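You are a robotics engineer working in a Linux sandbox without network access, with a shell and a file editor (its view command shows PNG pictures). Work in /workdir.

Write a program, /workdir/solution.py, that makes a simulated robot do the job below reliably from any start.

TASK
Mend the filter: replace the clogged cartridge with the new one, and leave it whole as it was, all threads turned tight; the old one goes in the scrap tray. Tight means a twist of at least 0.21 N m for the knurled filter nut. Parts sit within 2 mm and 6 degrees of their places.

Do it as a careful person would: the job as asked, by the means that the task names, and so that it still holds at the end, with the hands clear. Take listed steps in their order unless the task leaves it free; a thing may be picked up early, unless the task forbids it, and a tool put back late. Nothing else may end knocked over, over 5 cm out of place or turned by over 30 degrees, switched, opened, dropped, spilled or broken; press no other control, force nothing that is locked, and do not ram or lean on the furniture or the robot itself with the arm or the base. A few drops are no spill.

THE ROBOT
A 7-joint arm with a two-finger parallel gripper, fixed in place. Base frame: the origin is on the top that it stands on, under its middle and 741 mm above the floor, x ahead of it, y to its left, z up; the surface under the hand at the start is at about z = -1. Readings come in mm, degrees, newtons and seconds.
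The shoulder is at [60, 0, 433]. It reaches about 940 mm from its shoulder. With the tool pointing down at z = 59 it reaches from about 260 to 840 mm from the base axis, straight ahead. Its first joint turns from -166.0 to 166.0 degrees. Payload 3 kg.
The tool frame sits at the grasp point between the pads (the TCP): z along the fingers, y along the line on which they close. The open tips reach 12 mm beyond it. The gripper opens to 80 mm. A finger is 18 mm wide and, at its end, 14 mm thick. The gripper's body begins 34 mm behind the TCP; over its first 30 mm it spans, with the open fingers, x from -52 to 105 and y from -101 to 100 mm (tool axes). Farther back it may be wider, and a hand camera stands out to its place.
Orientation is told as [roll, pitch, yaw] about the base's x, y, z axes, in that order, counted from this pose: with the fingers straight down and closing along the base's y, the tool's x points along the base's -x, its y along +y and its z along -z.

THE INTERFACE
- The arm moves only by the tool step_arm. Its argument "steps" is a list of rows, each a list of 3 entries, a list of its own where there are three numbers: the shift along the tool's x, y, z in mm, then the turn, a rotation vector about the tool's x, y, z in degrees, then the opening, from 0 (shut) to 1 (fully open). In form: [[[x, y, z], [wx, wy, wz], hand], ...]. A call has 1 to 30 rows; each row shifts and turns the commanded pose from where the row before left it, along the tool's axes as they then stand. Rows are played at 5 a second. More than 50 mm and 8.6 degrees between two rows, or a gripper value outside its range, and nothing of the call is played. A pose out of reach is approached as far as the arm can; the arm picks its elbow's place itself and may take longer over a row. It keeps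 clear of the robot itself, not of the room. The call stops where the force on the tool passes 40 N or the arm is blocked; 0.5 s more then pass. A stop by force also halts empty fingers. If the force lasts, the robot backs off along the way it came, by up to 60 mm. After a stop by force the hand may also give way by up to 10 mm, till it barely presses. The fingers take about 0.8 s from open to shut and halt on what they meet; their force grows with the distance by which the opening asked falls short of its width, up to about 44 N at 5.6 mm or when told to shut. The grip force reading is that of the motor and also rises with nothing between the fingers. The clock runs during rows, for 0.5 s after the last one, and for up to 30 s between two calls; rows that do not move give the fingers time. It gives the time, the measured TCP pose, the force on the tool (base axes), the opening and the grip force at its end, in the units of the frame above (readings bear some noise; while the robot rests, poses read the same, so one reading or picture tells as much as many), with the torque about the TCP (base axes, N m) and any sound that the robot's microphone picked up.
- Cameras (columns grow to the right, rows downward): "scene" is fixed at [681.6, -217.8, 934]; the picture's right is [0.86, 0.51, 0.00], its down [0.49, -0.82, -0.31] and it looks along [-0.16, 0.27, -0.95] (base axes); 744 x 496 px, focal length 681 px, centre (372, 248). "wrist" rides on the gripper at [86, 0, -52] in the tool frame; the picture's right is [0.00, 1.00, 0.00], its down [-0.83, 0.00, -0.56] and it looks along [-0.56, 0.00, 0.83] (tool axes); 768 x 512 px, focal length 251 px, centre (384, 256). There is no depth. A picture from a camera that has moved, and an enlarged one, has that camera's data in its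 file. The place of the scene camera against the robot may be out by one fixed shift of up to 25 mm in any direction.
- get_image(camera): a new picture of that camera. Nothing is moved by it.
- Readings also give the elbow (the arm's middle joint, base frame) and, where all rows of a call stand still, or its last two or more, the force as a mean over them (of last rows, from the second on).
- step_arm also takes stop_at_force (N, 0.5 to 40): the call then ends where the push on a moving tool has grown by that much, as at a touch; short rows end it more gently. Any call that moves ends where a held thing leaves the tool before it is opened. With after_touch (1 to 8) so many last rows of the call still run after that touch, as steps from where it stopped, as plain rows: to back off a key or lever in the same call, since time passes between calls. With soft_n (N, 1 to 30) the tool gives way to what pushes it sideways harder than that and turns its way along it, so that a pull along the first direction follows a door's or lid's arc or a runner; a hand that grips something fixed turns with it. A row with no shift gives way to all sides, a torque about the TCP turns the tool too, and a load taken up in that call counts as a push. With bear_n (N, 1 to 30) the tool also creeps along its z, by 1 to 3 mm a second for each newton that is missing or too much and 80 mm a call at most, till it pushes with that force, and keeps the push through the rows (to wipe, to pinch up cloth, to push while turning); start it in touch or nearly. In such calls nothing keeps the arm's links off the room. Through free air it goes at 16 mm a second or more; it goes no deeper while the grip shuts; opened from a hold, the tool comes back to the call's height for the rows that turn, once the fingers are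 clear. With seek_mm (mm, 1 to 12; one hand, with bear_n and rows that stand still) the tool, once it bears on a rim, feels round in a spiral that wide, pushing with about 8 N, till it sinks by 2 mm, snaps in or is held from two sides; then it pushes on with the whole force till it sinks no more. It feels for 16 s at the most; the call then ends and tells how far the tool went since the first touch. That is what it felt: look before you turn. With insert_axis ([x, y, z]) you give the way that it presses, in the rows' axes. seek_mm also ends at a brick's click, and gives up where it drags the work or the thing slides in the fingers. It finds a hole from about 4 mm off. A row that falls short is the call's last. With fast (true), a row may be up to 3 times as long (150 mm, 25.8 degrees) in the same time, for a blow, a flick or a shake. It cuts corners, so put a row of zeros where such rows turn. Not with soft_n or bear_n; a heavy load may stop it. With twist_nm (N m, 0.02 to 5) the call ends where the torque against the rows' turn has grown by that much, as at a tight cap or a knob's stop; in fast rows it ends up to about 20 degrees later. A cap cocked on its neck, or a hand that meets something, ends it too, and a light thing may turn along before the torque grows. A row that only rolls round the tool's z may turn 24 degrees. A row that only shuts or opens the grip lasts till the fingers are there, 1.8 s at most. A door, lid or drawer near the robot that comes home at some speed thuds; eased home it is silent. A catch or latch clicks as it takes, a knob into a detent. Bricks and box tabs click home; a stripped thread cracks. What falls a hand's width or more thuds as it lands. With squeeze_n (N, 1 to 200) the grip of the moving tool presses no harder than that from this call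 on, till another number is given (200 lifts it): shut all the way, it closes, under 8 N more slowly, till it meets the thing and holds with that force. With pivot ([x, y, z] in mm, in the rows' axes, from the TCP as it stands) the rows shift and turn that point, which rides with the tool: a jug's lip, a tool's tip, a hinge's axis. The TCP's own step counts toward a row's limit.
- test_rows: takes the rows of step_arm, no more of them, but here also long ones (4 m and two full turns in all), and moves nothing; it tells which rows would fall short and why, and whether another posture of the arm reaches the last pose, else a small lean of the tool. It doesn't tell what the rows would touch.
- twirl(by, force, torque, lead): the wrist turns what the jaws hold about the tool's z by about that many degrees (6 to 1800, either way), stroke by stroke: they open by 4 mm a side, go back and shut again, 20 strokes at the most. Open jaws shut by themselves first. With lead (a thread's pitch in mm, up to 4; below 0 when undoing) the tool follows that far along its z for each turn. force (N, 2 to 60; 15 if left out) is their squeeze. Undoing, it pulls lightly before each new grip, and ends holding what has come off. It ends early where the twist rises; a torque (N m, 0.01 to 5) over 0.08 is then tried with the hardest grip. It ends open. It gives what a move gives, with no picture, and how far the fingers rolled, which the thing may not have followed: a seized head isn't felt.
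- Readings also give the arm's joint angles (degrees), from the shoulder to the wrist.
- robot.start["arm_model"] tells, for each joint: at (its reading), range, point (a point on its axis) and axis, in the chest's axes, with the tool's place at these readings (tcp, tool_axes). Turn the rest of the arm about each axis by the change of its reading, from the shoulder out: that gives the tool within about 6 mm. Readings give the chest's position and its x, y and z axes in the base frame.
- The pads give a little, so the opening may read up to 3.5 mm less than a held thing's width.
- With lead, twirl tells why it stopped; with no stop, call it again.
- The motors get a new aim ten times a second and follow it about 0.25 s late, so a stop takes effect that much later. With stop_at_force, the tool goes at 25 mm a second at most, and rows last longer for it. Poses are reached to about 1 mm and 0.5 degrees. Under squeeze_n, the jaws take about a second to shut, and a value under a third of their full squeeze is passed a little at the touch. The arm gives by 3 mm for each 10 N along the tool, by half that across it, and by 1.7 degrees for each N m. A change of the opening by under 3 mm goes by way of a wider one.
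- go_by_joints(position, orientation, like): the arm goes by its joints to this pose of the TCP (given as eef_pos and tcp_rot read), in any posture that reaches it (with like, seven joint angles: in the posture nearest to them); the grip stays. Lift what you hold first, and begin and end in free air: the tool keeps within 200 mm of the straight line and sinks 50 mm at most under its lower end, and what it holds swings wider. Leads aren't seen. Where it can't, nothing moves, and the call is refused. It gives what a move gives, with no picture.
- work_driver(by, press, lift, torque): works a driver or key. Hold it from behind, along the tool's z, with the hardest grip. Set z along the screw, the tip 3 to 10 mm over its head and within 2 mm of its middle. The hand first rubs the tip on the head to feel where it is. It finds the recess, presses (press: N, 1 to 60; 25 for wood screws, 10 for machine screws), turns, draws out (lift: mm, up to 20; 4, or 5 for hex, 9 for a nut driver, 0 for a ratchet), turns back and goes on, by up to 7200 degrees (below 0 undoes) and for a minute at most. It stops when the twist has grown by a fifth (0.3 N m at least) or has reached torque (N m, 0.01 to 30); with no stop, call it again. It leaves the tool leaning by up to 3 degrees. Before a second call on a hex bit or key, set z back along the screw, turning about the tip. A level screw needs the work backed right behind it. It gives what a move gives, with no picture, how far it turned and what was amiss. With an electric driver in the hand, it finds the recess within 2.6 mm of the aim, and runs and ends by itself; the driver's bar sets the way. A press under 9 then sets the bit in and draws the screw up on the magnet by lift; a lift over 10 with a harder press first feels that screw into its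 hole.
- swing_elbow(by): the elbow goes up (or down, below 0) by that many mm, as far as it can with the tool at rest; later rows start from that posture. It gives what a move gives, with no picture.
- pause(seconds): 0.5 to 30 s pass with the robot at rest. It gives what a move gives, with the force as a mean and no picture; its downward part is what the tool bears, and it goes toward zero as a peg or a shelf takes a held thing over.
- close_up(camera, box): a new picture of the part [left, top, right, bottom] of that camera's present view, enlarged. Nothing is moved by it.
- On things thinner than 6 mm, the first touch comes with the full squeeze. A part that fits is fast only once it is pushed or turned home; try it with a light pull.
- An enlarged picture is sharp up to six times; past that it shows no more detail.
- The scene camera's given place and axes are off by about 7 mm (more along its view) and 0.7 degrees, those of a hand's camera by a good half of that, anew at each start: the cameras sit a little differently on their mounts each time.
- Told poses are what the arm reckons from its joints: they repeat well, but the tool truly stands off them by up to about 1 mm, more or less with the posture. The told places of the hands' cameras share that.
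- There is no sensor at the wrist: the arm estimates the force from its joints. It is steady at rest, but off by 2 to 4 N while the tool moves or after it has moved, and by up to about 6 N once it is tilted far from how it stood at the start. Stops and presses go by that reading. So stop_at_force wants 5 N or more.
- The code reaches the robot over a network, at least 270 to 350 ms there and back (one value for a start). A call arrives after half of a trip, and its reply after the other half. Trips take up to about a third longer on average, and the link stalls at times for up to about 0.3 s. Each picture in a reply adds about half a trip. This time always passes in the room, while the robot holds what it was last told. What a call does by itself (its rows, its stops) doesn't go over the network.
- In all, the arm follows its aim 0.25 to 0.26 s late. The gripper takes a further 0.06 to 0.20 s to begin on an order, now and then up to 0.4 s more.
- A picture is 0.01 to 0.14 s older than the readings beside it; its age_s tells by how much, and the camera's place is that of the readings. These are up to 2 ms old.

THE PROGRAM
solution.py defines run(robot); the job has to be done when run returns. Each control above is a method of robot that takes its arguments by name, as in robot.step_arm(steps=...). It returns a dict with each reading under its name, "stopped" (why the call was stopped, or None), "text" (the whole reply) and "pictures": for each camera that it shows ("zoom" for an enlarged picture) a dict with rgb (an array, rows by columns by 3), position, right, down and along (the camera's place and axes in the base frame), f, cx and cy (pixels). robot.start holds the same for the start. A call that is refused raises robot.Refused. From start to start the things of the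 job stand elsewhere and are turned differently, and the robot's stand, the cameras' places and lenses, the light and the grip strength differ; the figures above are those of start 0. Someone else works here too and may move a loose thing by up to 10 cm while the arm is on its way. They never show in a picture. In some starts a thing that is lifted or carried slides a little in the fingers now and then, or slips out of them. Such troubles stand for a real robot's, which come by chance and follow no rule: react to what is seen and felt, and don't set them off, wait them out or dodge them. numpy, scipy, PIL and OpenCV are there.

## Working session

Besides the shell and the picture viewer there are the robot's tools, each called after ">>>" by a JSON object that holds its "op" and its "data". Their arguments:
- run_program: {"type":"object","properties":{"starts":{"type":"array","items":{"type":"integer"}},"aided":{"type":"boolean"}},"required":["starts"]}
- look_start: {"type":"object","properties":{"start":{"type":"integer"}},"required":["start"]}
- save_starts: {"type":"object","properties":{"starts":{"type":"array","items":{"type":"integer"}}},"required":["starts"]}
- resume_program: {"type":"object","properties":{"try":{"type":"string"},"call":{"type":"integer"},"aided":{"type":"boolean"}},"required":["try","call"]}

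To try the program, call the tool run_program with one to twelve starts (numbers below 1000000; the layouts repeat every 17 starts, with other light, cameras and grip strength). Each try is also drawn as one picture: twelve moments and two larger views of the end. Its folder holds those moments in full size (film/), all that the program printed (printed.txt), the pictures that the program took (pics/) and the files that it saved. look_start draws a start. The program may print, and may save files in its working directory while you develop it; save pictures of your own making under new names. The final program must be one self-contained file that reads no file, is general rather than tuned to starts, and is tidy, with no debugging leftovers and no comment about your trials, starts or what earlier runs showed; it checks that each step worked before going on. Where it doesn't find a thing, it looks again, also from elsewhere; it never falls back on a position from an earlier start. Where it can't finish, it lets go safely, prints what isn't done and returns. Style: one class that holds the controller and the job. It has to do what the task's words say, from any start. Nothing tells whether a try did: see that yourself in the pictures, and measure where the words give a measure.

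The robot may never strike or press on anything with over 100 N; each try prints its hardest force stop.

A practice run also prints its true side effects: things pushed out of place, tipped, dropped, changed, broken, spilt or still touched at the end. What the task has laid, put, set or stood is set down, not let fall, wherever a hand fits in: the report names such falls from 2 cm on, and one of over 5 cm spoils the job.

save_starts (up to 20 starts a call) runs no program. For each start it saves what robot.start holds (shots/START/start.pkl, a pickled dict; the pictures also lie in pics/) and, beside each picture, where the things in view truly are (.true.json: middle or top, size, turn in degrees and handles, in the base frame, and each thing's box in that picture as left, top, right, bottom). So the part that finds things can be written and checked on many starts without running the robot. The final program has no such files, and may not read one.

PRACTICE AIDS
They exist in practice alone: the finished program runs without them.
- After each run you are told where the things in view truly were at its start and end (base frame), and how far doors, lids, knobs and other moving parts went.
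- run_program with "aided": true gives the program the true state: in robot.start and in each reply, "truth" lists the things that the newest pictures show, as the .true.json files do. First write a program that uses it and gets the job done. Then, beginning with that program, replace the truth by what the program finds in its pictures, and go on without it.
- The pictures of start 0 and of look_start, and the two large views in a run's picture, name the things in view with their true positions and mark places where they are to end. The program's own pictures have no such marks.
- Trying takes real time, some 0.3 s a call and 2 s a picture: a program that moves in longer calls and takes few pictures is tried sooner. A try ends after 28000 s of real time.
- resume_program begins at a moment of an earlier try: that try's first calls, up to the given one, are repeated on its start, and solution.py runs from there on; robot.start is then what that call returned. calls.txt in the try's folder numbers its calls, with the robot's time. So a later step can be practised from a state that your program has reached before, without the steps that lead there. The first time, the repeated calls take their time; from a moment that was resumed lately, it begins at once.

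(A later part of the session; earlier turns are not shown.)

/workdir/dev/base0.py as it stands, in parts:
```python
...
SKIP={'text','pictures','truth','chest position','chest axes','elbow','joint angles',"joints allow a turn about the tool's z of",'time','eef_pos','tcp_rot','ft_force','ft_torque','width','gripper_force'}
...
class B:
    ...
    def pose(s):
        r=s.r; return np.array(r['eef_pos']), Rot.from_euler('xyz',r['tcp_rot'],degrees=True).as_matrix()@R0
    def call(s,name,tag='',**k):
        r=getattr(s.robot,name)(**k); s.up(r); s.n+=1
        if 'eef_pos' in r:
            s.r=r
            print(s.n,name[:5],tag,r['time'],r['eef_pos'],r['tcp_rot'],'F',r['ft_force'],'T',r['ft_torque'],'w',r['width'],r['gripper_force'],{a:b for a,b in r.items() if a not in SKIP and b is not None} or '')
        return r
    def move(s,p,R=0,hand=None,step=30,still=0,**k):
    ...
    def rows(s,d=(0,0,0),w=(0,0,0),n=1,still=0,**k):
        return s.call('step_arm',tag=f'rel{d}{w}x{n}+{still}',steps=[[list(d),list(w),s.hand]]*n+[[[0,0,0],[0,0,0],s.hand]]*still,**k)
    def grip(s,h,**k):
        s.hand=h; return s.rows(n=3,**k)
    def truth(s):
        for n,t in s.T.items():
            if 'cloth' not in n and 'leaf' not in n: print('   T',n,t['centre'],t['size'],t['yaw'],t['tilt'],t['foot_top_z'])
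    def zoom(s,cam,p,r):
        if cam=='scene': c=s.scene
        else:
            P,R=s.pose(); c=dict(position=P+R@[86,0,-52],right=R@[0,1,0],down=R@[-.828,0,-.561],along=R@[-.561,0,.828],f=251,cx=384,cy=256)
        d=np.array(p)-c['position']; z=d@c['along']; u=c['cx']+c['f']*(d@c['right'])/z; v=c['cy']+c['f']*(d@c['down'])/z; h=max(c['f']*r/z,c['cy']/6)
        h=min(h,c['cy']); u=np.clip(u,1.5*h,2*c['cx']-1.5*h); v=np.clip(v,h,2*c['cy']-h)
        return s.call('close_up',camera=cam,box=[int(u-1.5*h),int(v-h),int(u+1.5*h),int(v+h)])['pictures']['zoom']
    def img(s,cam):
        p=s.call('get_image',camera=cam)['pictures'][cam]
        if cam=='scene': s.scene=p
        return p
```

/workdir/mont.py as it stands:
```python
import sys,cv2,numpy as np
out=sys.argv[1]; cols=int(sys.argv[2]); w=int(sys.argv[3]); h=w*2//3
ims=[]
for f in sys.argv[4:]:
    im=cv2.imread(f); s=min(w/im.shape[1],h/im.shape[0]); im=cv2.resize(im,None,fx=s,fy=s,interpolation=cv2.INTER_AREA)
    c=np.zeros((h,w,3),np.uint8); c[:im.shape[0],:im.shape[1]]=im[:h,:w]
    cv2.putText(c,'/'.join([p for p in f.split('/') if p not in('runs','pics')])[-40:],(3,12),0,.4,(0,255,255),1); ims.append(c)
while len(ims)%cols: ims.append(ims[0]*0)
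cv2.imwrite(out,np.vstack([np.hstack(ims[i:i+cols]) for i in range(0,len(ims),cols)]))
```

View /workdir/m.png

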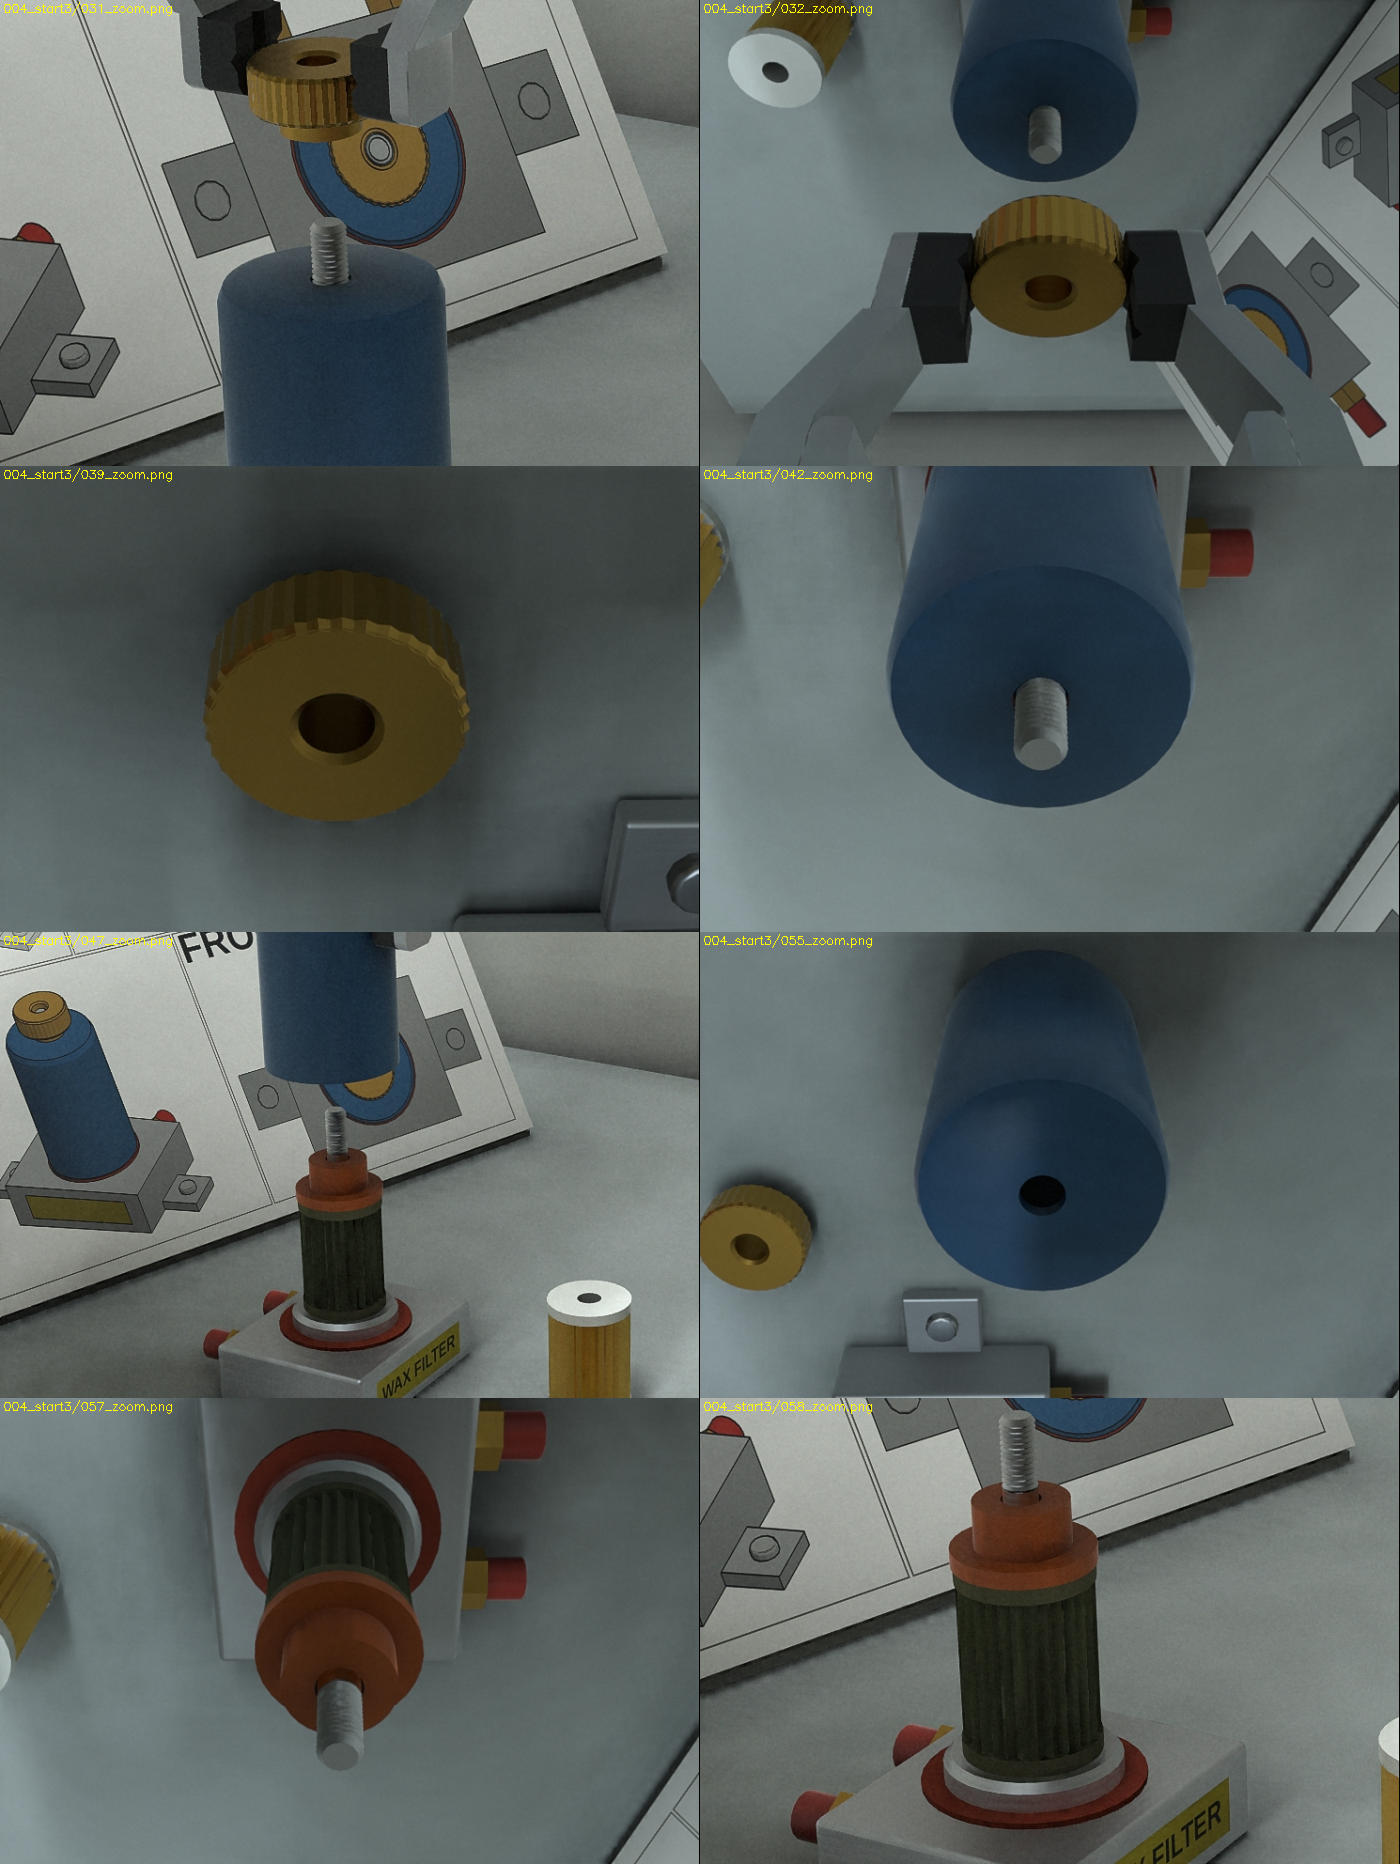

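```bash
cd /workdir; grep -o "'stopped.*" runs/004_start3/printed.txt; sed -n 40,50p runs/004_start3/calls.txt; cat dev/base0.py - > solution.py <<'E'
def run(robot):
    b=B(robot); b.call('pause',seconds=.5); b.img('scene')
    X,Y=660,-11
    def at(x,y,z,**k): return b.move([x,y,z],0,**k)
    at(X,Y,94,hand=.6,step=15); b.grip(0); at(X,Y,145,step=8); b.zoom('wrist',[X,Y,130],40); b.zoom('scene',[X,Y,110],50); b.truth()
    at(480,-60,145); at(480,-60,30); at(480,-60,5,step=2,stop_at_force=6); b.grip(.6); at(480,-60,60); b.zoom('wrist',[480,-60,8],25); at(480,-60,150)
    at(X,Y,150); b.zoom('wrist',[X,Y,80],40)
    at(X,Y,82,step=10); b.grip(0); b.zoom('scene',[X,Y,90],50); at(X,Y,180,step=8); b.zoom('wrist',[X,Y,160],45); b.truth()
    at(526,-175,180); at(526,-175,70); at(526,-175,40,step=2,stop_at_force=6); b.grip(.6); at(526,-175,110); b.img('wrist'); at(526,-175,150)
    at(X,Y,150); b.zoom('wrist',[X,Y,70],55); b.zoom('scene',[X,Y,65],55); b.zoom('wrist',[X,Y,111],10)
    at(682,-107,150); b.move([682,-107,100],90); b.zoom('wrist',[682,-107,30],35); b.move([682,-107,50],90,step=10); b.grip(0); b.move([682,-107,175],90)
    at(X,Y,175); b.zoom('wrist',[X,Y,150],45); b.zoom('scene',[X,Y,130],55); b.truth()
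    at(X,Y,78,step=4,stop_at_force=8); b.grip(.6); at(X,Y,150); b.zoom('wrist',[X,Y,80],40); b.truth()
    c=b.T['cartridge keeper']['centre']; at(c[0],c[1],150); at(c[0],c[1],16); b.grip(0); at(c[0],c[1],145); at(X,Y,140); at(X,Y,88,step=4,stop_at_force=8); b.grip(.6); at(X,Y,150)
    b.img('scene'); b.truth()
    c=b.T['filter cover']['centre']; at(c[0],c[1],150,hand=1); at(c[0],c[1],60); b.grip(0); at(c[0],c[1],190); at(X,Y,185); b.zoom('wrist',[X,Y,170],60); at(X,Y,110,step=6,stop_at_force=8);b.zoom('wrist',[X,Y,120],35); at(X,Y,80,step=3,stop_at_force=8); b.grip(1); at(X,Y,150)
    b.img('scene'); b.truth()
    c=b.T['knurled filter nut']['centre']; at(c[0],c[1],150,hand=.6); b.move([c[0],c[1],150],-30); b.move([c[0],c[1],13],-30); b.grip(0); b.move([c[0],c[1],145],-30); at(X,Y,140); b.zoom('wrist',[X,Y,130],35); b.move([X,Y,135],100); b.move([X,Y,110],100,step=2,stop_at_force=6)
    b.zoom('scene',[X,Y,110],35); b.truth()
E
```

```text
'stopped': "stopped in row 9: the force on the tool changed by as much as was asked; the commanded pose now lies on the row's line, as far along as the tool got", 'stopped in row 9': "the force on the tool changed by as much as was asked; the commanded pose now lies on the row's line, as far along as the tool got"}
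'stopped': "stopped in row 10: the force on the tool changed by as much as was asked; the commanded pose now lies on the row's line, as far along as the tool got", 'stopped in row 10': "the force on the tool changed by as much as was asked; the commanded pose now lies on the row's line, as far along as the tool got"}
40 228.7 s step_arm
41 231.6 s step_arm
42 233.5 s step_arm
43 235.2 s step_arm
44 235.5 s close_up
45 237.5 s step_arm
46 237.9 s close_up
47 238.3 s close_up
48 239.7 s step_arm
49 240.8 s step_arm
50 241.8 s step_arm
```

>>> {"op": "resume_program", "data": {"try": "004_start3", "call": 47, "aided": true}}

```text
start 3: the program ran to its end; ended at 363 s after 76 calls; force stops 1, the hardest at 40 N; side effects: wf nut is still touched; picture: runs/005_start3/film.png
truly, at the start (base frame, mm): new cartridge middle [682.0, -107.0, 22.0], turned 48.0 degrees; filter cover middle [660.0, -11.0, 61.0], turned 0.0 degrees; knurled filter nut middle [660.0, -11.0, 106.0], turned 0.0 degrees; scrap tray top [526.0, -175.0, 3.0], turned 1.0 degrees; scrap tray middle [526.0, -175.0, 10.0], turned -179.0 degrees; red cloth middle [291.0, -97.0, 16.0], its own corners [[352.0, -107.0, -1.0], [280.0, -168.0, 1.0], [243.0, -73.0, -1.0], [242.0, -95.0, 59.0]], 20% lying open; blue cloth middle [291.0, 78.0, 15.0], its own corners [[288.0, 133.0, -1.0], [258.0, 89.0, -1.0], [294.0, -2.0, 1.0], [362.0, 84.0, 0.0]], 24% lying open
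truly, at the end (base frame, mm): filter cover middle [659.0, -12.0, 61.0], turned -4.0 degrees; knurled filter nut middle [661.0, -13.0, 119.0], turned -53.0 degrees; clogged cartridge middle [526.0, -175.0, 26.0], turned 0.0 degrees; scrap tray top [526.0, -175.0, 3.0], turned 1.0 degrees; filter leaflet middle [747.0, 204.0, 131.0], turned -17.0 degrees; scrap tray middle [526.0, -175.0, 10.0], turned -179.0 degrees; red cloth middle [291.0, -97.0, 16.0], its own corners [[352.0, -107.0, -1.0], [280.0, -168.0, 1.0], [243.0, -73.0, -1.0], [242.0, -95.0, 59.0]], 20% lying open; blue cloth middle [291.0, 78.0, 15.0], its own corners [[288.0, 133.0, -1.0], [258.0, 89.0, -1.0], [294.0, -2.0, 1.0], [362.0, 84.0, 0.0]], 24% lying open
ilter cover [659.0, -12.0, 61.0] [50.0, 50.0, 74.0] -4.0 0 [24.0, 98.0]
   T knurled filter nut [572.0, -61.0, 7.0] [30.0, 30.0, 16.0] 177.0 0 [-1.0, 15.0]
   T clogged cartridge [526.0, -175.0, 26.0] [32.0, 32.0, 46.0] 0.0 0 [3.0, 49.0]
   T scrap tray [526.0, -175.0, 10.0] [110.0, 90.0, 22.0] -179.0 0 [-1.0, 21.0]
67 step_ [572. -61. 150.] 346.8 [572.2, -61.8, 150.5] [0.0, -0.2, 0.0] F [1.5, 0.3, 0.5] T [0.07, 0.1, -0.02] w 47.7 0.1 {'stops so far': '1, the hardest at 40 N'}
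68 step_ [572. -61. 150.] 348.5 [571.5, -60.7, 149.8] [-0.3, 0.4, -30.1] F [0.5, 0.0, 0.6] T [0.02, 0.04, -0.03] w 47.7 0.0 {'stops so far': '1, the hardest at 40 N'}
69 step_ [572. -61.  13.] 350.4 [572.6, -61.2, 13.0] [0.1, -0.1, -29.9] F [0.4, 0.2, 1.6] T [-0.12, 0.14, 0.01] w 47.7 0.0 {'stops so far': '1, the hardest at 40 N'}
70 step_ rel(0, 0, 0)(0, 0, 0)x3+0 352.2 [572.4, -61.1, 13.1] [0.1, -0.2, -29.9] F [0.8, -0.1, 1.9] T [-0.1, 0.2, 0.07] w 29.4 33.2 {'mean force': [0.72, -0.16, 1.7], 'stops so far': '1, the hardest at 40 N'}
71 step_ [572. -61. 145.] 354.2 [572.1, -60.7, 145.4] [0.1, -0.2, -29.8] F [0.9, 0.0, 0.4] T [0.1, 0.05, -0.18] w 29.4 33.1 {'stops so far': '1, the hardest at 40 N'}
72 step_ [660. -11. 140.] 355.8 [660.3, -11.1, 139.6] [-0.1, 0.2, 0.2] F [0.6, 0.2, 0.6] T [-0.13, -0.01, -0.04] w 29.4 33.1 {'stops so far': '1, the hardest at 40 N'}
74 step_ [660. -11. 135.] 359.7 [660.5, -11.0, 134.2] [0.0, -0.1, 99.6] F [0.5, 0.0, 0.5] T [-0.15, 0.19, -0.14] w 29.4 33.0 {'stops so far': '1, the hardest at 40 N'}
75 step_ [660. -11. 110.] 361.9 [660.2, -11.1, 125.8] [0.0, -0.1, 100.0] F [0.1, 0.1, 1.5] T [0.02, 0.06, 0.07] w 29.4 33.5 {'stopped': "stopped in row 7: the force on the tool changed by as much as was asked; the commanded pose now lies on the row's line, as far along as the tool got", 'stops so far': '1, the hardest at 40 N', 'stopped in row 7': "the force on the tool changed by as much as was asked; the commanded pose now lies on the row's line, as far along as the tool got"}
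   T new cartridge [661.0, -11.0, 54.0] [32.0, 32.0, 46.0] -38.0 0 [31.0, 77.0]
   T cartridge keeper [659.0, -11.0, 84.0] [33.0, 33.0, 15.0] 0.0 0 [77.0, 92.0]
   T filter cover [659.0, -12.0, 61.0] [50.0, 50.0, 74.0] -4.0 0 [24.0, 98.0]
   T knurled filter nut [661.0, -13.0, 119.0] [30.0, 30.0, 16.0] -53.0 0 [111.0, 127.0]
   T clogged cartridge [526.0, -175.0, 26.0] [32.0, 32.0, 46.0] 0.0 0 [3.0, 49.0]
   T scrap tray [526.0, -175.0, 10.0] [110.0, 90.0, 22.0] -179.0 0 [-1.0, 21.0]
```

```bash
cd /workdir; grep -v "tray" runs/005_start3/printed.txt | sed -e "s/{'stops so far.*//; s/{'mean.*//; s/the force on the tool changed.*//; s/ T \[[^]]*\] w/ w/"| cut -c1-330 | head -95 | grep -v "T filter cover .519\|T knurled filter nut .572"; P=runs/005_start3/pics; python3 mont.py m.png 4 480 $(ls $P/*.png | grep -v scene)
```

```text
1 pause  239.9 [659.9, -11.6, 160.2] [-0.1, 0.1, -0.1] F [1.0, 0.2, 0.7] w 79.8 0.1 
3 step_ [660. -11.  94.] 242.4 [660.5, -11.0, 94.2] [-0.1, 0.1, -0.1] F [1.8, -0.7, 1.9] w 47.8 0.1 
4 step_ rel(0, 0, 0)(0, 0, 0)x3+0 244.2 [660.3, -11.0, 94.1] [-0.1, 0.1, -0.1] F [1.8, -0.6, 1.9] w 21.1 32.8 
5 step_ [660. -11. 145.] 246.5 [659.7, -11.3, 144.9] [-0.1, 0.1, -0.1] F [1.8, -0.3, 1.8] w 21.1 32.6 
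   T new cartridge [682.0, -107.0, 22.0] [32.0, 32.0, 46.0] 48.0 0 [-1.0, 45.0]
   T cartridge keeper [659.0, -11.0, 135.0] [33.0, 33.0, 15.0] 0.0 0 [127.0, 142.0]
   T clogged cartridge [660.0, -11.0, 54.0] [32.0, 32.0, 46.0] 0.0 0 [31.0, 77.0]
8 step_ [480. -60. 145.] 249.7 [479.7, -59.8, 145.0] [-0.1, 0.0, -0.1] F [1.7, -0.7, 1.7] w 21.1 33.0 
9 step_ [480. -60.  30.] 251.5 [481.2, -60.5, 36.5] [0.3, -0.2, 0.0] F [0.4, -0.7, 1.5] w 21.1 33.5 {'stopped': 'stopped in row 4: the force on the tool passed its limit at 40 N (the readings are from after the stop); the commanded pose is now the measured one', 'stops so far': '1, the hardest at 40 N', 'stopped in row 4': 'the 
10 step_ [480. -60.   5.] 252.9 [481.6, -61.0, 35.3] [0.1, -0.1, -0.1] F [-0.2, -0.7, 0.7] w 21.1 33.4 {'stopped': "stopped in row 3: 
11 step_ rel(0, 0, 0)(0, 0, 0)x3+0 254.8 [481.1, -60.6, 35.7] [0.1, -0.1, -0.1] F [1.1, -1.2, 0.2] w 48.1 0.2 
12 step_ [480. -60.  60.] 255.9 [479.7, -59.8, 59.7] [0.1, -0.2, -0.1] F [0.3, -0.7, 1.9] w 48.1 0.1 
14 step_ [480. -60. 150.] 258.3 [480.9, -59.5, 150.6] [-0.1, 0.3, 0.4] F [0.8, -1.4, 0.5] w 48.1 0.1 
15 step_ [660. -11. 150.] 260.7 [660.2, -11.5, 149.5] [0.1, 0.2, -0.1] F [0.0, -0.4, 2.0] w 48.1 0.0 
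17 step_ [660. -11.  82.] 263.4 [660.8, -11.1, 82.7] [0.1, 0.0, -0.2] F [0.5, -0.8, 2.3] w 48.1 0.1 
18 step_ rel(0, 0, 0)(0, 0, 0)x3+0 265.3 [660.5, -11.2, 82.4] [0.1, 0.0, -0.2] F [0.5, -1.1, 2.0] w 30.8 33.1 
20 step_ [660. -11. 180.] 269.4 [660.0, -11.2, 180.3] [-0.3, -0.2, 0.3] F [0.3, -1.4, 0.9] w 30.8 33.1 
   T new cartridge [682.0, -107.0, 22.0] [32.0, 32.0, 46.0] 48.0 0 [-1.0, 45.0]
   T cartridge keeper [481.0, -60.0, 6.0] [33.0, 33.0, 15.0] 0.0 0 [-1.0, 14.0]
   T filter cover [522.0, 21.0, 36.0] [50.0, 50.0, 74.0] 0.0 0 [-1.0, 73.0]
   T clogged cartridge [659.0, -11.0, 151.0] [32.0, 32.0, 46.0] 0.0 0 [128.0, 174.0]
22 step_ [ 526. -175.  180.] 272.4 [525.3, -174.3, 179.8] [0.1, 0.2, -0.1] F [0.3, -0.3, 1.3] w 30.8 32.8 
23 step_ [ 526. -175.   70.] 274.0 [526.4, -174.5, 69.6] [0.0, -0.2, -0.1] F [0.7, -1.0, 0.4] w 30.8 32.8 
24 step_ [ 526. -175.   40.] 276.7 [526.4, -174.4, 54.6] [0.0, -0.1, -0.1] F [0.6, 0.4, 3.1] w 30.8 33.1 {'stopped': "stopped in row 9: 
25 step_ rel(0, 0, 0)(0, 0, 0)x3+0 278.7 [526.4, -174.4, 54.5] [0.0, -0.1, -0.1] F [0.8, 0.6, 2.5] w 47.8 0.0 
26 step_ [ 526. -175.  110.] 279.9 [525.2, -175.7, 110.0] [0.0, -0.2, -0.1] F [0.5, 0.5, -0.5] w 47.8 0.0 
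28 step_ [ 526. -175.  150.] 281.7 [527.0, -174.5, 150.3] [-0.2, 0.2, 0.3] F [1.5, 0.0, 2.3] w 47.8 0.0 
29 step_ [660. -11. 150.] 284.2 [660.3, -12.1, 150.2] [0.3, 0.2, -0.2] F [0.4, -1.0, 0.6] w 47.8 0.1 
33 step_ [ 682. -107.  150.] 287.4 [681.3, -106.4, 150.6] [0.1, -0.1, -0.1] F [0.9, -0.7, 1.2] w 47.8 0.2 
34 step_ [ 682. -107.  100.] 290.6 [683.2, -106.9, 100.1] [0.2, 0.3, 90.3] F [-0.3, 0.1, 2.2] w 47.8 0.0 
36 step_ [ 682. -107.   50.] 293.2 [681.3, -107.8, 49.5] [-0.1, 0.0, 90.1] F [0.0, 0.7, 1.9] w 47.8 0.0 
37 step_ rel(0, 0, 0)(0, 0, 0)x3+0 295.5 [681.2, -107.7, 49.7] [-0.1, 0.0, 90.0] F [-0.3, 0.4, 2.2] w 30.2 32.6 
38 step_ [ 682. -107.  175.] 297.4 [682.2, -106.5, 175.5] [-0.1, 0.0, 90.0] F [0.4, -0.2, 1.7] w 30.2 33.0 
39 step_ [660. -11. 175.] 300.6 [660.2, -11.7, 175.3] [0.0, -0.1, 0.0] F [0.5, -1.5, 1.1] w 30.2 33.1 
   T new cartridge [662.0, -12.0, 147.0] [32.0, 32.0, 46.0] -42.0 0 [124.0, 171.0]
   T cartridge keeper [481.0, -60.0, 6.0] [33.0, 33.0, 15.0] 0.0 0 [-1.0, 14.0]
   T filter cover [522.0, 21.0, 36.0] [50.0, 50.0, 74.0] 0.0 0 [-1.0, 73.0]
   T clogged cartridge [526.0, -175.0, 26.0] [32.0, 32.0, 46.0] 0.0 0 [3.0, 49.0]
42 step_ [660. -11.  78.] 303.6 [660.4, -11.3, 161.5] [0.0, 0.0, 0.1] F [0.6, -0.5, 2.0] w 30.2 32.7 {'stopped': "stopped in row 6: 
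43 step_ rel(0, 0, 0)(0, 0, 0)x3+0 305.4 [660.5, -11.4, 161.8] [0.0, 0.0, 0.1] F [0.7, -0.5, 2.0] w 48.2 0.1 
44 step_ [660. -11. 150.] 306.5 [659.5, -11.3, 150.3] [0.0, -0.1, 0.1] F [1.4, -0.5, 2.7] w 48.2 0.0 
   T new cartridge [660.0, -11.0, 54.0] [32.0, 32.0, 46.0] -38.0 0 [31.0, 77.0]
   T cartridge keeper [481.0, -60.0, 6.0] [33.0, 33.0, 15.0] 0.0 0 [-1.0, 14.0]
   T filter cover [522.0, 21.0, 36.0] [50.0, 50.0, 74.0] 0.0 0 [-1.0, 73.0]
   T clogged cartridge [526.0, -175.0, 26.0] [32.0, 32.0, 46.0] 0.0 0 [3.0, 49.0]
46 step_ [481. -60. 150.] 309.3 [480.4, -59.2, 150.0] [0.3, -0.1, -0.3] F [0.5, -0.6, 0.9] w 48.2 0.1 
47 step_ [481. -60.  16.] 311.2 [481.5, -59.4, 16.0] [-0.1, 0.2, 0.1] F [-0.3, -0.5, 1.5] w 48.2 0.0 
48 step_ rel(0, 0, 0)(0, 0, 0)x3+0 313.0 [481.3, -59.3, 16.1] [-0.1, 0.1, 0.2] F [0.5, -1.1, 1.4] w 21.1 33.0 
49 step_ [481. -60. 145.] 315.1 [481.4, -60.6, 145.8] [-0.2, 0.0, -0.3] F [0.8, -0.8, 0.6] w 21.1 33.3 
50 step_ [660. -11. 140.] 317.4 [659.9, -10.4, 139.3] [0.1, -0.1, 0.1] F [0.9, -1.1, 1.4] w 21.1 32.9 
51 step_ [660. -11.  88.] 321.0 [660.1, -11.2, 93.7] [0.1, -0.1, 0.1] F [1.0, -0.9, 2.4] w 21.1 33.2 {'stopped': "stopped in row 13: 
52 step_ rel(0, 0, 0)(0, 0, 0)x3+0 322.9 [659.7, -11.1, 93.7] [0.1, -0.1, 0.1] F [0.6, -1.1, 0.9] w 48.1 0.1 
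53 step_ [660. -11. 150.] 324.1 [659.9, -11.1, 149.9] [-0.2, 0.3, 0.1] F [0.1, -0.7, 1.2] w 48.1 0.0 
   T new cartridge [661.0, -11.0, 54.0] [32.0, 32.0, 46.0] -38.0 0 [31.0, 77.0]
   T cartridge keeper [659.0, -11.0, 84.0] [33.0, 33.0, 15.0] 0.0 0 [77.0, 92.0]
   T filter cover [546.0, 22.0, 36.0] [50.0, 50.0, 74.0] -4.0 0 [-1.0, 73.0]
   T clogged cartridge [526.0, -175.0, 26.0] [32.0, 32.0, 46.0] 0.0 0 [3.0, 49.0]
55 step_ [546.  22. 150.] 326.3 [546.3, 22.6, 150.4] [0.0, -0.2, -0.5] F [0.8, -0.3, 0.5] w 80.0 0.1 
56 step_ [546.  22.  60.] 328.0 [545.9, 21.7, 59.4] [0.1, 0.1, 0.0] F [-0.1, -2.1, 0.9] w 80.0 0.0 
57 step_ rel(0, 0, 0)(0, 0, 0)x3+0 329.8 [545.6, 21.8, 59.5] [0.1, 0.0, 0.0] F [-0.2, -2.2, 1.8] w 49.7 32.4 
58 step_ [546.  22. 190.] 331.7 [546.4, 22.2, 189.6] [0.1, 0.1, 0.0] F [1.2, -0.5, 0.0] w 49.7 33.0 
59 step_ [660. -11. 185.] 333.3 [660.4, -11.1, 185.4] [0.1, 0.0, 0.0] F [0.3, -0.9, -0.5] w 49.7 32.9 
61 step_ [660. -11. 110.] 337.7 [660.6, -10.4, 109.7] [0.1, 0.0, 0.0] F [0.5, -0.5, 0.8] w 49.7 32.7 
63 step_ [660. -11.  80.] 341.3 [659.7, -11.3, 84.8] [-0.1, 0.0, 0.0] F [2.0, 0.6, 1.6] w 49.7 32.9 {'stopped': "stopped in row 10: 
64 step_ rel(0, 0, 0)(0, 0, 0)x3+0 343.1 [659.5, -11.6, 84.6] [-0.1, 0.0, 0.0] F [0.8, -0.6, 2.1] w 79.7 0.1 
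65 step_ [660. -11. 150.] 344.6 [660.3, -10.7, 149.6] [-0.1, 0.0, 0.0] F [0.0, -0.5, 1.7] w 79.7 0.2 
   T new cartridge [661.0, -11.0, 54.0] [32.0, 32.0, 46.0] -38.0 0 [31.0, 77.0]
   T cartridge keeper [659.0, -11.0, 84.0] [33.0, 33.0, 15.0] 0.0 0 [77.0, 92.0]
   T filter cover [659.0, -12.0, 61.0] [50.0, 50.0, 74.0] -4.0 0 [24.0, 98.0]
   T clogged cartridge [526.0, -175.0, 26.0] [32.0, 32.0, 46.0] 0.0 0 [3.0, 49.0]
67 step_ [572. -61. 150.] 346.8 [572.2, -61.8, 150.5] [0.0, -0.2, 0.0] F [1.5, 0.3, 0.5] w 47.7 0.1 
68 step_ [572. -61. 150.] 348.5 [571.5, -60.7, 149.8] [-0.3, 0.4, -30.1] F [0.5, 0.0, 0.6] w 47.7 0.0 
69 step_ [572. -61.  13.] 350.4 [572.6, -61.2, 13.0] [0.1, -0.1, -29.9] F [0.4, 0.2, 1.6] w 47.7 0.0 
70 step_ rel(0, 0, 0)(0, 0, 0)x3+0 352.2 [572.4, -61.1, 13.1] [0.1, -0.2, -29.9] F [0.8, -0.1, 1.9] w 29.4 33.2 
71 step_ [572. -61. 145.] 354.2 [572.1, -60.7, 145.4] [0.1, -0.2, -29.8] F [0.9, 0.0, 0.4] w 29.4 33.1 
72 step_ [660. -11. 140.] 355.8 [660.3, -11.1, 139.6] [-0.1, 0.2, 0.2] F [0.6, 0.2, 0.6] w 29.4 33.1 
74 step_ [660. -11. 135.] 359.7 [660.5, -11.0, 134.2] [0.0, -0.1, 99.6] F [0.5, 0.0, 0.5] w 29.4 33.0 
75 step_ [660. -11. 110.] 361.9 [660.2, -11.1, 125.8] [0.0, -0.1, 100.0] F [0.1, 0.1, 1.5] w 29.4 33.5 {'stopped': "stopped in row 7: 
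   T new cartridge [661.0, -11.0, 54.0] [32.0, 32.0, 46.0] -38.0 0 [31.0, 77.0]
   T cartridge keeper [659.0, -11.0, 84.0] [33.0, 33.0, 15.0] 0.0 0 [77.0, 92.0]
   T filter cover [659.0, -12.0, 61.0] [50.0, 50.0, 74.0] -4.0 0 [24.0, 98.0]
   T knurled filter nut [661.0, -13.0, 119.0] [30.0, 30.0, 16.0] -53.0 0 [111.0, 127.0]
   T clogged cartridge [526.0, -175.0, 26.0] [32.0, 32.0, 46.0] 0.0 0 [3.0, 49.0]
```

View /workdir/m.png

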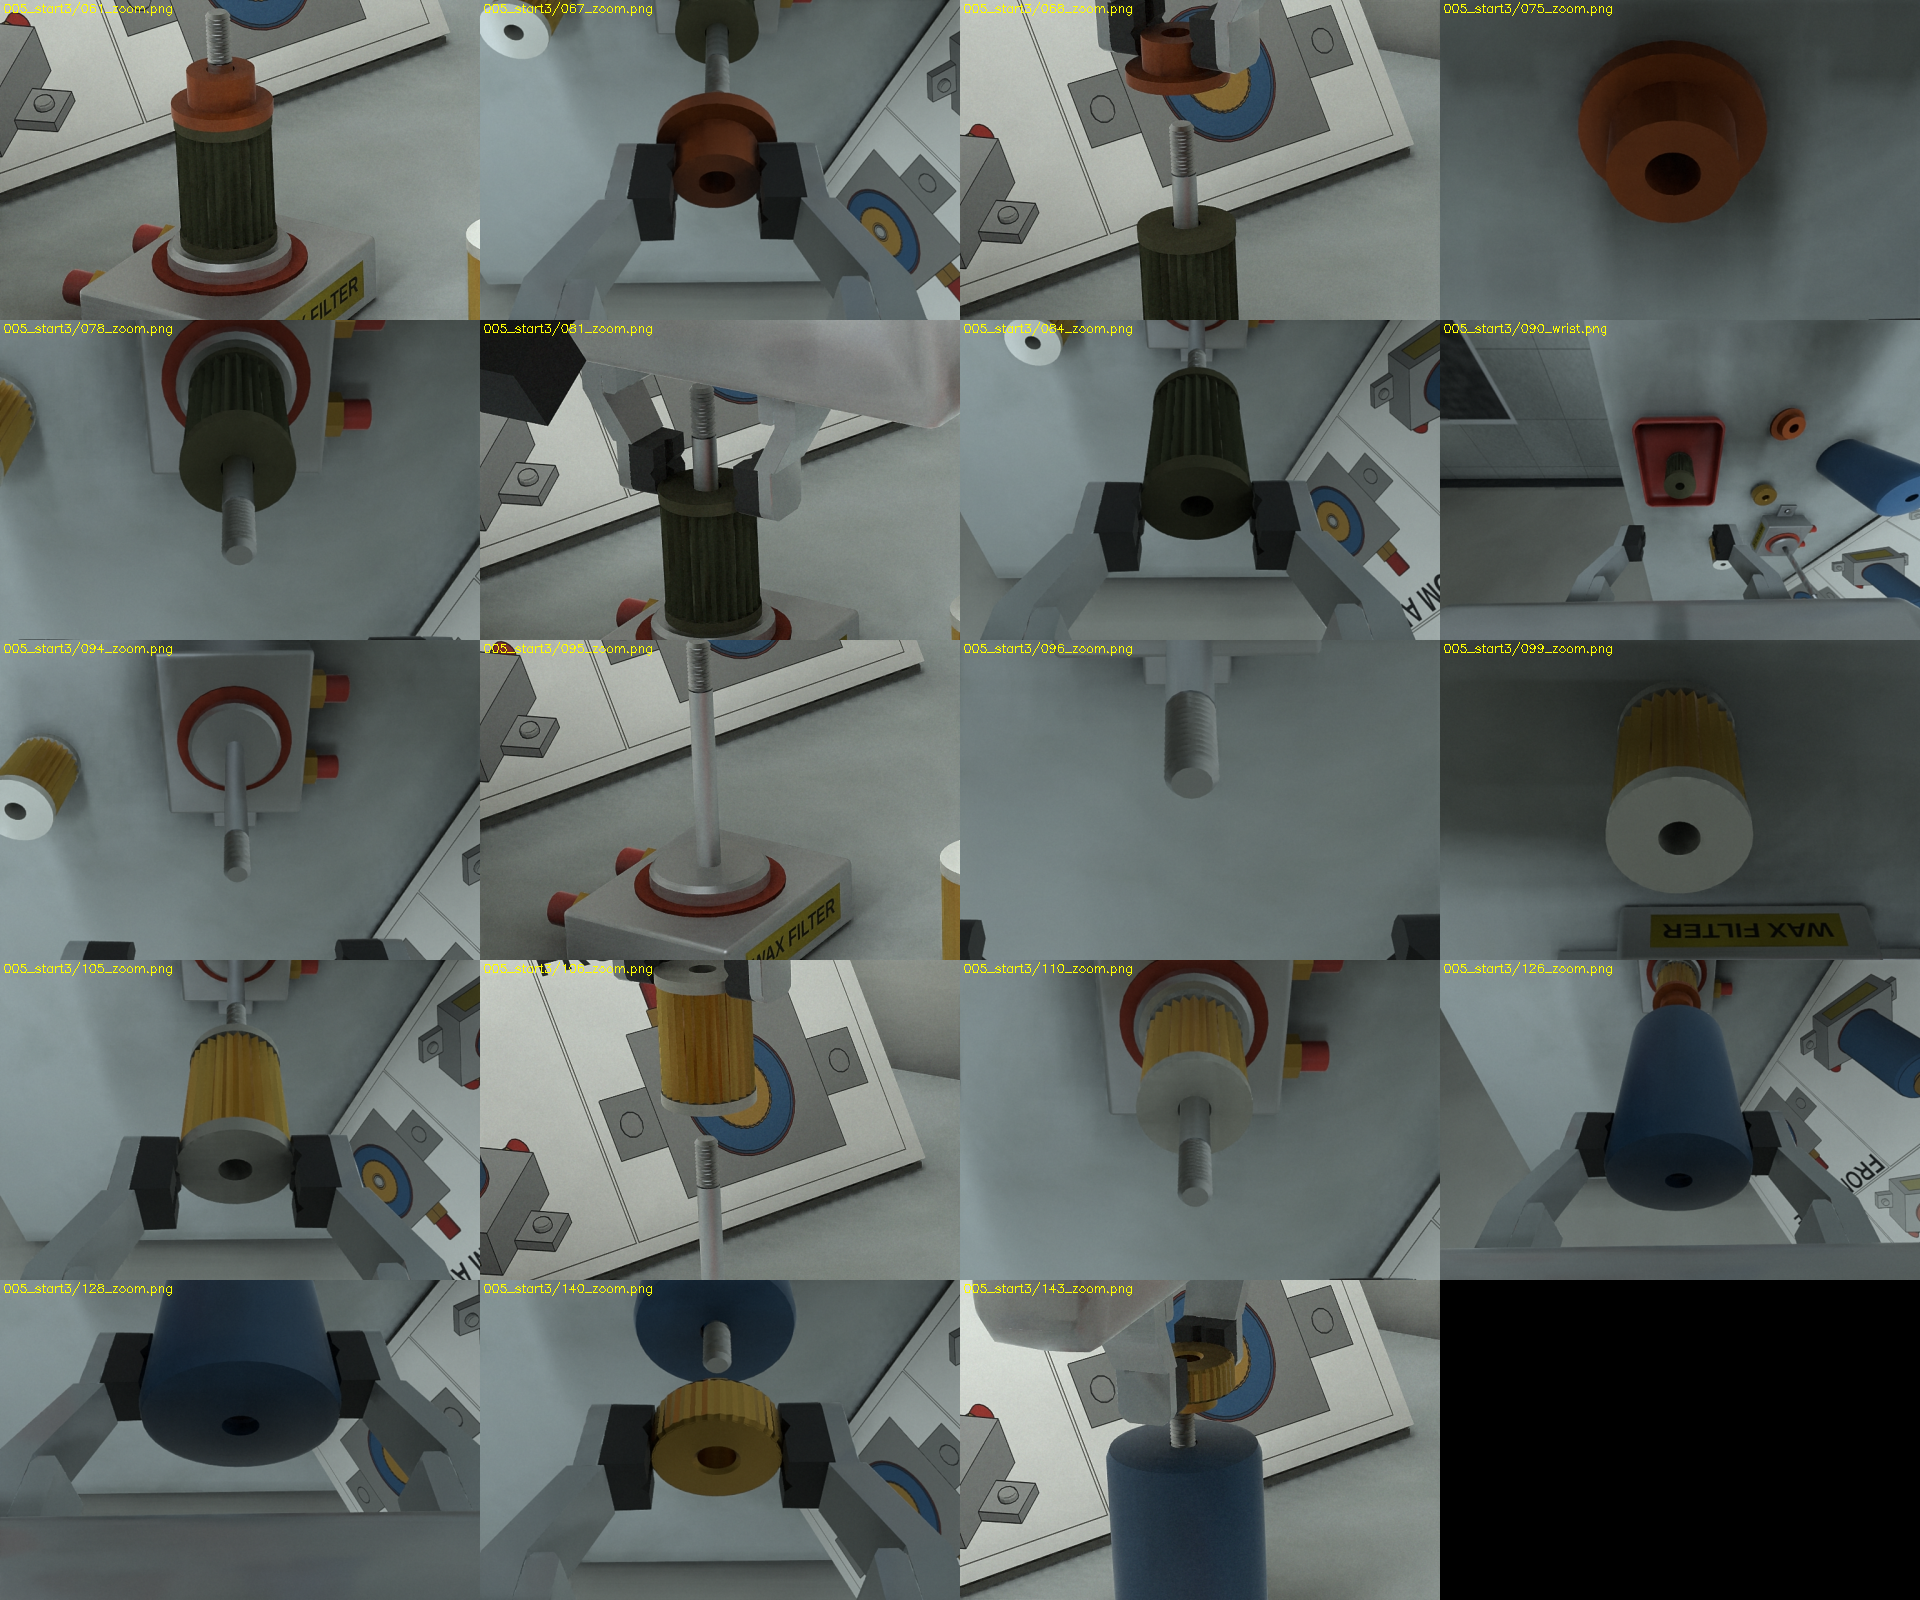

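```bash
cd /workdir; tail -3 runs/005_start3/calls.txt; python3 - <<'E'
s=open('dev/base0.py').read()
s=s.replace("{a:b for a,b in r.items() if a not in SKIP and b is not None}","{a:(b[:110] if isinstance(b,str) else b) for a,b in r.items() if a not in SKIP and b is not None and not a.startswith('stopped in') and a not in('mean force','stops so far')}")
s=s.replace("def truth(s):","def truth(s,k=''):").replace("if 'cloth' not in n","if k in n and 'cloth' not in n")
open('dev/base0.py','w').write(s)
E
cat dev/base0.py - > solution.py <<'E'
def run(robot):
    b=B(robot); b.call('pause',seconds=.5); b.img('scene'); b.hand=0
    X,Y=659.3,-9.2
    b.move([660.2,-11.1,132],100); b.move([X,Y,132],100); b.move([X,Y,110],100,step=2,stop_at_force=6)
    b.zoom('scene',[X,Y,110],35); b.truth('nut')
    b.rows(w=(0,0,8),n=25,bear_n=4,twist_nm=.3)
    b.zoom('scene',[X,Y,110],35); b.truth('nut')
    for i in range(14):
        b.grip(.5); p,R=b.pose(); b.rows(w=(0,0,-20),n=10)
        b.move([660,-11,b.T['knurled filter nut']['foot_top_z'][1]-1],100)
        b.grip(0); r=b.rows(w=(0,0,20),n=10,twist_nm=.3); b.img('scene'); b.truth('nut')
        if r['stopped']: break
    b.call('pause',seconds=1)
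E
```

```text
121 359.7 s step_arm
122 361.9 s step_arm
123 362.3 s close_up
```

>>> {"op": "resume_program", "data": {"try": "005_start3", "call": 122, "aided": true}}

```text
start 3: the program ran to its end; ended at 486 s after 69 calls; force stops 1, the hardest at 40 N; side effects: wf nut is still touched; picture: runs/006_start3/film.png
truly, at the start (base frame, mm): new cartridge middle [682.0, -107.0, 22.0], turned 48.0 degrees; filter cover middle [660.0, -11.0, 61.0], turned 0.0 degrees; knurled filter nut middle [660.0, -11.0, 106.0], turned 0.0 degrees; scrap tray top [526.0, -175.0, 3.0], turned 1.0 degrees; scrap tray middle [526.0, -175.0, 10.0], turned -179.0 degrees; red cloth middle [291.0, -97.0, 16.0], its own corners [[352.0, -107.0, -1.0], [280.0, -168.0, 1.0], [243.0, -73.0, -1.0], [242.0, -95.0, 59.0]], 20% lying open; blue cloth middle [291.0, 78.0, 15.0], its own corners [[288.0, 133.0, -1.0], [258.0, 89.0, -1.0], [294.0, -2.0, 1.0], [362.0, 84.0, 0.0]], 24% lying open
truly, at the end (base frame, mm): filter cover middle [659.0, -12.0, 61.0], turned -4.0 degrees; knurled filter nut middle [660.0, -11.0, 106.0], turned -82.0 degrees; clogged cartridge middle [526.0, -175.0, 26.0], turned 0.0 degrees; scrap tray top [526.0, -175.0, 3.0], turned 1.0 degrees; filter leaflet middle [747.0, 204.0, 131.0], turned -17.0 degrees; scrap tray middle [526.0, -175.0, 10.0], turned -179.0 degrees; blue cloth middle [291.0, 78.0, 15.0], its own corners [[288.0, 133.0, -1.0], [258.0, 89.0, -1.0], [294.0, -2.0, 1.0], [362.0, 84.0, 0.0]], 24% lying open; red cloth middle [291.0, -97.0, 16.0], its own corners [[352.0, -107.0, -1.0], [280.0, -168.0, 1.0], [243.0, -73.0, -1.0], [242.0, -95.0, 59.0]], 20% lying open
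51 step_ rel(0, 0, 0)(0, 0, 0)x3+0 452.7 [659.7, -11.1, 115.6] [0.0, 0.1, -100.4] F [1.1, -0.3, 1.5] T [-0.04, 0.0, -0.08] w 40.0 0.0 
52 step_ rel(0, 0, 0)(0, 0, -20)x10+0 455.5 [659.8, -10.7, 115.7] [0.0, 0.2, 100.2] F [1.1, -0.7, 1.8] T [0.01, 0.07, -0.08] w 40.0 0.0 
53 step_ [660. -11. 115.] 456.6 [659.4, -10.6, 115.2] [0.0, -0.3, 99.4] F [0.0, -1.8, 1.8] T [0.11, -0.06, -0.18] w 40.0 0.1 
54 step_ rel(0, 0, 0)(0, 0, 0)x3+0 458.3 [659.1, -10.9, 115.4] [0.0, -0.2, 99.4] F [-1.1, -1.6, 2.7] T [-0.01, -0.1, -0.16] w 28.6 32.8 
55 step_ rel(0, 0, 0)(0, 0, 20)x10+0 461.1 [659.3, -11.4, 114.6] [0.0, 0.3, -101.0] F [-2.4, -2.4, 1.2] T [0.06, 0.05, 0.03] w 28.6 32.8 
   T knurled filter nut [660.0, -11.0, 107.0] [30.0, 30.0, 16.0] -55.0 0 [99.0, 115.0]
57 step_ rel(0, 0, 0)(0, 0, 0)x3+0 463.4 [660.0, -10.9, 115.3] [0.0, 0.3, -100.5] F [0.7, -1.0, 1.6] T [0.08, 0.05, 0.01] w 39.6 0.1 
58 step_ rel(0, 0, 0)(0, 0, -20)x10+0 466.4 [660.3, -11.0, 115.3] [-0.1, -0.2, 99.6] F [1.0, -0.7, 1.3] T [-0.07, 0.16, -0.13] w 39.6 0.2 
59 step_ [660. -11. 114.] 467.4 [660.0, -10.8, 113.8] [-0.1, -0.2, 99.8] F [0.6, -0.6, 0.9] T [-0.01, 0.12, 0.06] w 39.6 0.0 
60 step_ rel(0, 0, 0)(0, 0, 0)x3+0 469.2 [659.5, -11.0, 113.4] [0.0, -0.2, 99.8] F [0.4, -0.2, 1.5] T [-0.12, 0.25, 0.04] w 29.2 33.1 
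61 step_ rel(0, 0, 0)(0, 0, 20)x10+0 472.4 [659.0, -11.1, 112.9] [0.0, 0.1, -100.2] F [2.0, -1.0, 2.3] T [0.02, 0.06, -0.12] w 29.2 33.0 
   T knurled filter nut [660.0, -11.0, 107.0] [30.0, 30.0, 16.0] 105.0 0 [99.0, 115.0]
63 step_ rel(0, 0, 0)(0, 0, 0)x3+0 474.6 [659.3, -11.1, 113.7] [0.0, 0.1, -100.2] F [1.5, 0.5, 1.8] T [-0.14, 0.2, -0.07] w 40.3 0.1 
64 step_ rel(0, 0, 0)(0, 0, -20)x10+0 477.5 [659.6, -11.2, 113.8] [0.2, 0.0, 100.1] F [0.5, 0.4, 2.0] T [-0.1, 0.15, -0.13] w 40.3 0.1 
65 step_ [660. -11. 114.] 478.6 [660.2, -10.5, 114.0] [-0.3, -0.2, 99.6] F [-0.1, 0.1, 1.8] T [-0.09, 0.08, -0.06] w 40.3 0.1 
66 step_ rel(0, 0, 0)(0, 0, 0)x3+0 480.2 [659.5, -10.7, 113.7] [-0.3, -0.2, 99.6] F [-2.6, -0.4, 3.0] T [0.01, 0.11, -0.1] w 29.2 32.9 
67 step_ rel(0, 0, 0)(0, 0, 20)x10+0 483.3 [659.5, -10.5, 113.2] [0.0, 0.1, -98.6] F [1.8, -2.2, 1.8] T [0.13, -0.02, -0.16] w 28.6 33.2 {'stopped': 'stopped in row 10: the torque grew by the amount asked; the commanded pose is now the measured one'}
   T knurled filter nut [660.0, -11.0, 106.0] [30.0, 30.0, 16.0] -82.0 0 [98.0, 114.0]
69 pause  485.7 [659.4, -10.6, 113.1] [0.0, 0.1, -98.2] F [-1.2, -0.3, 2.0] T [0.06, -0.41, 0.1] w 28.6 33.4
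```

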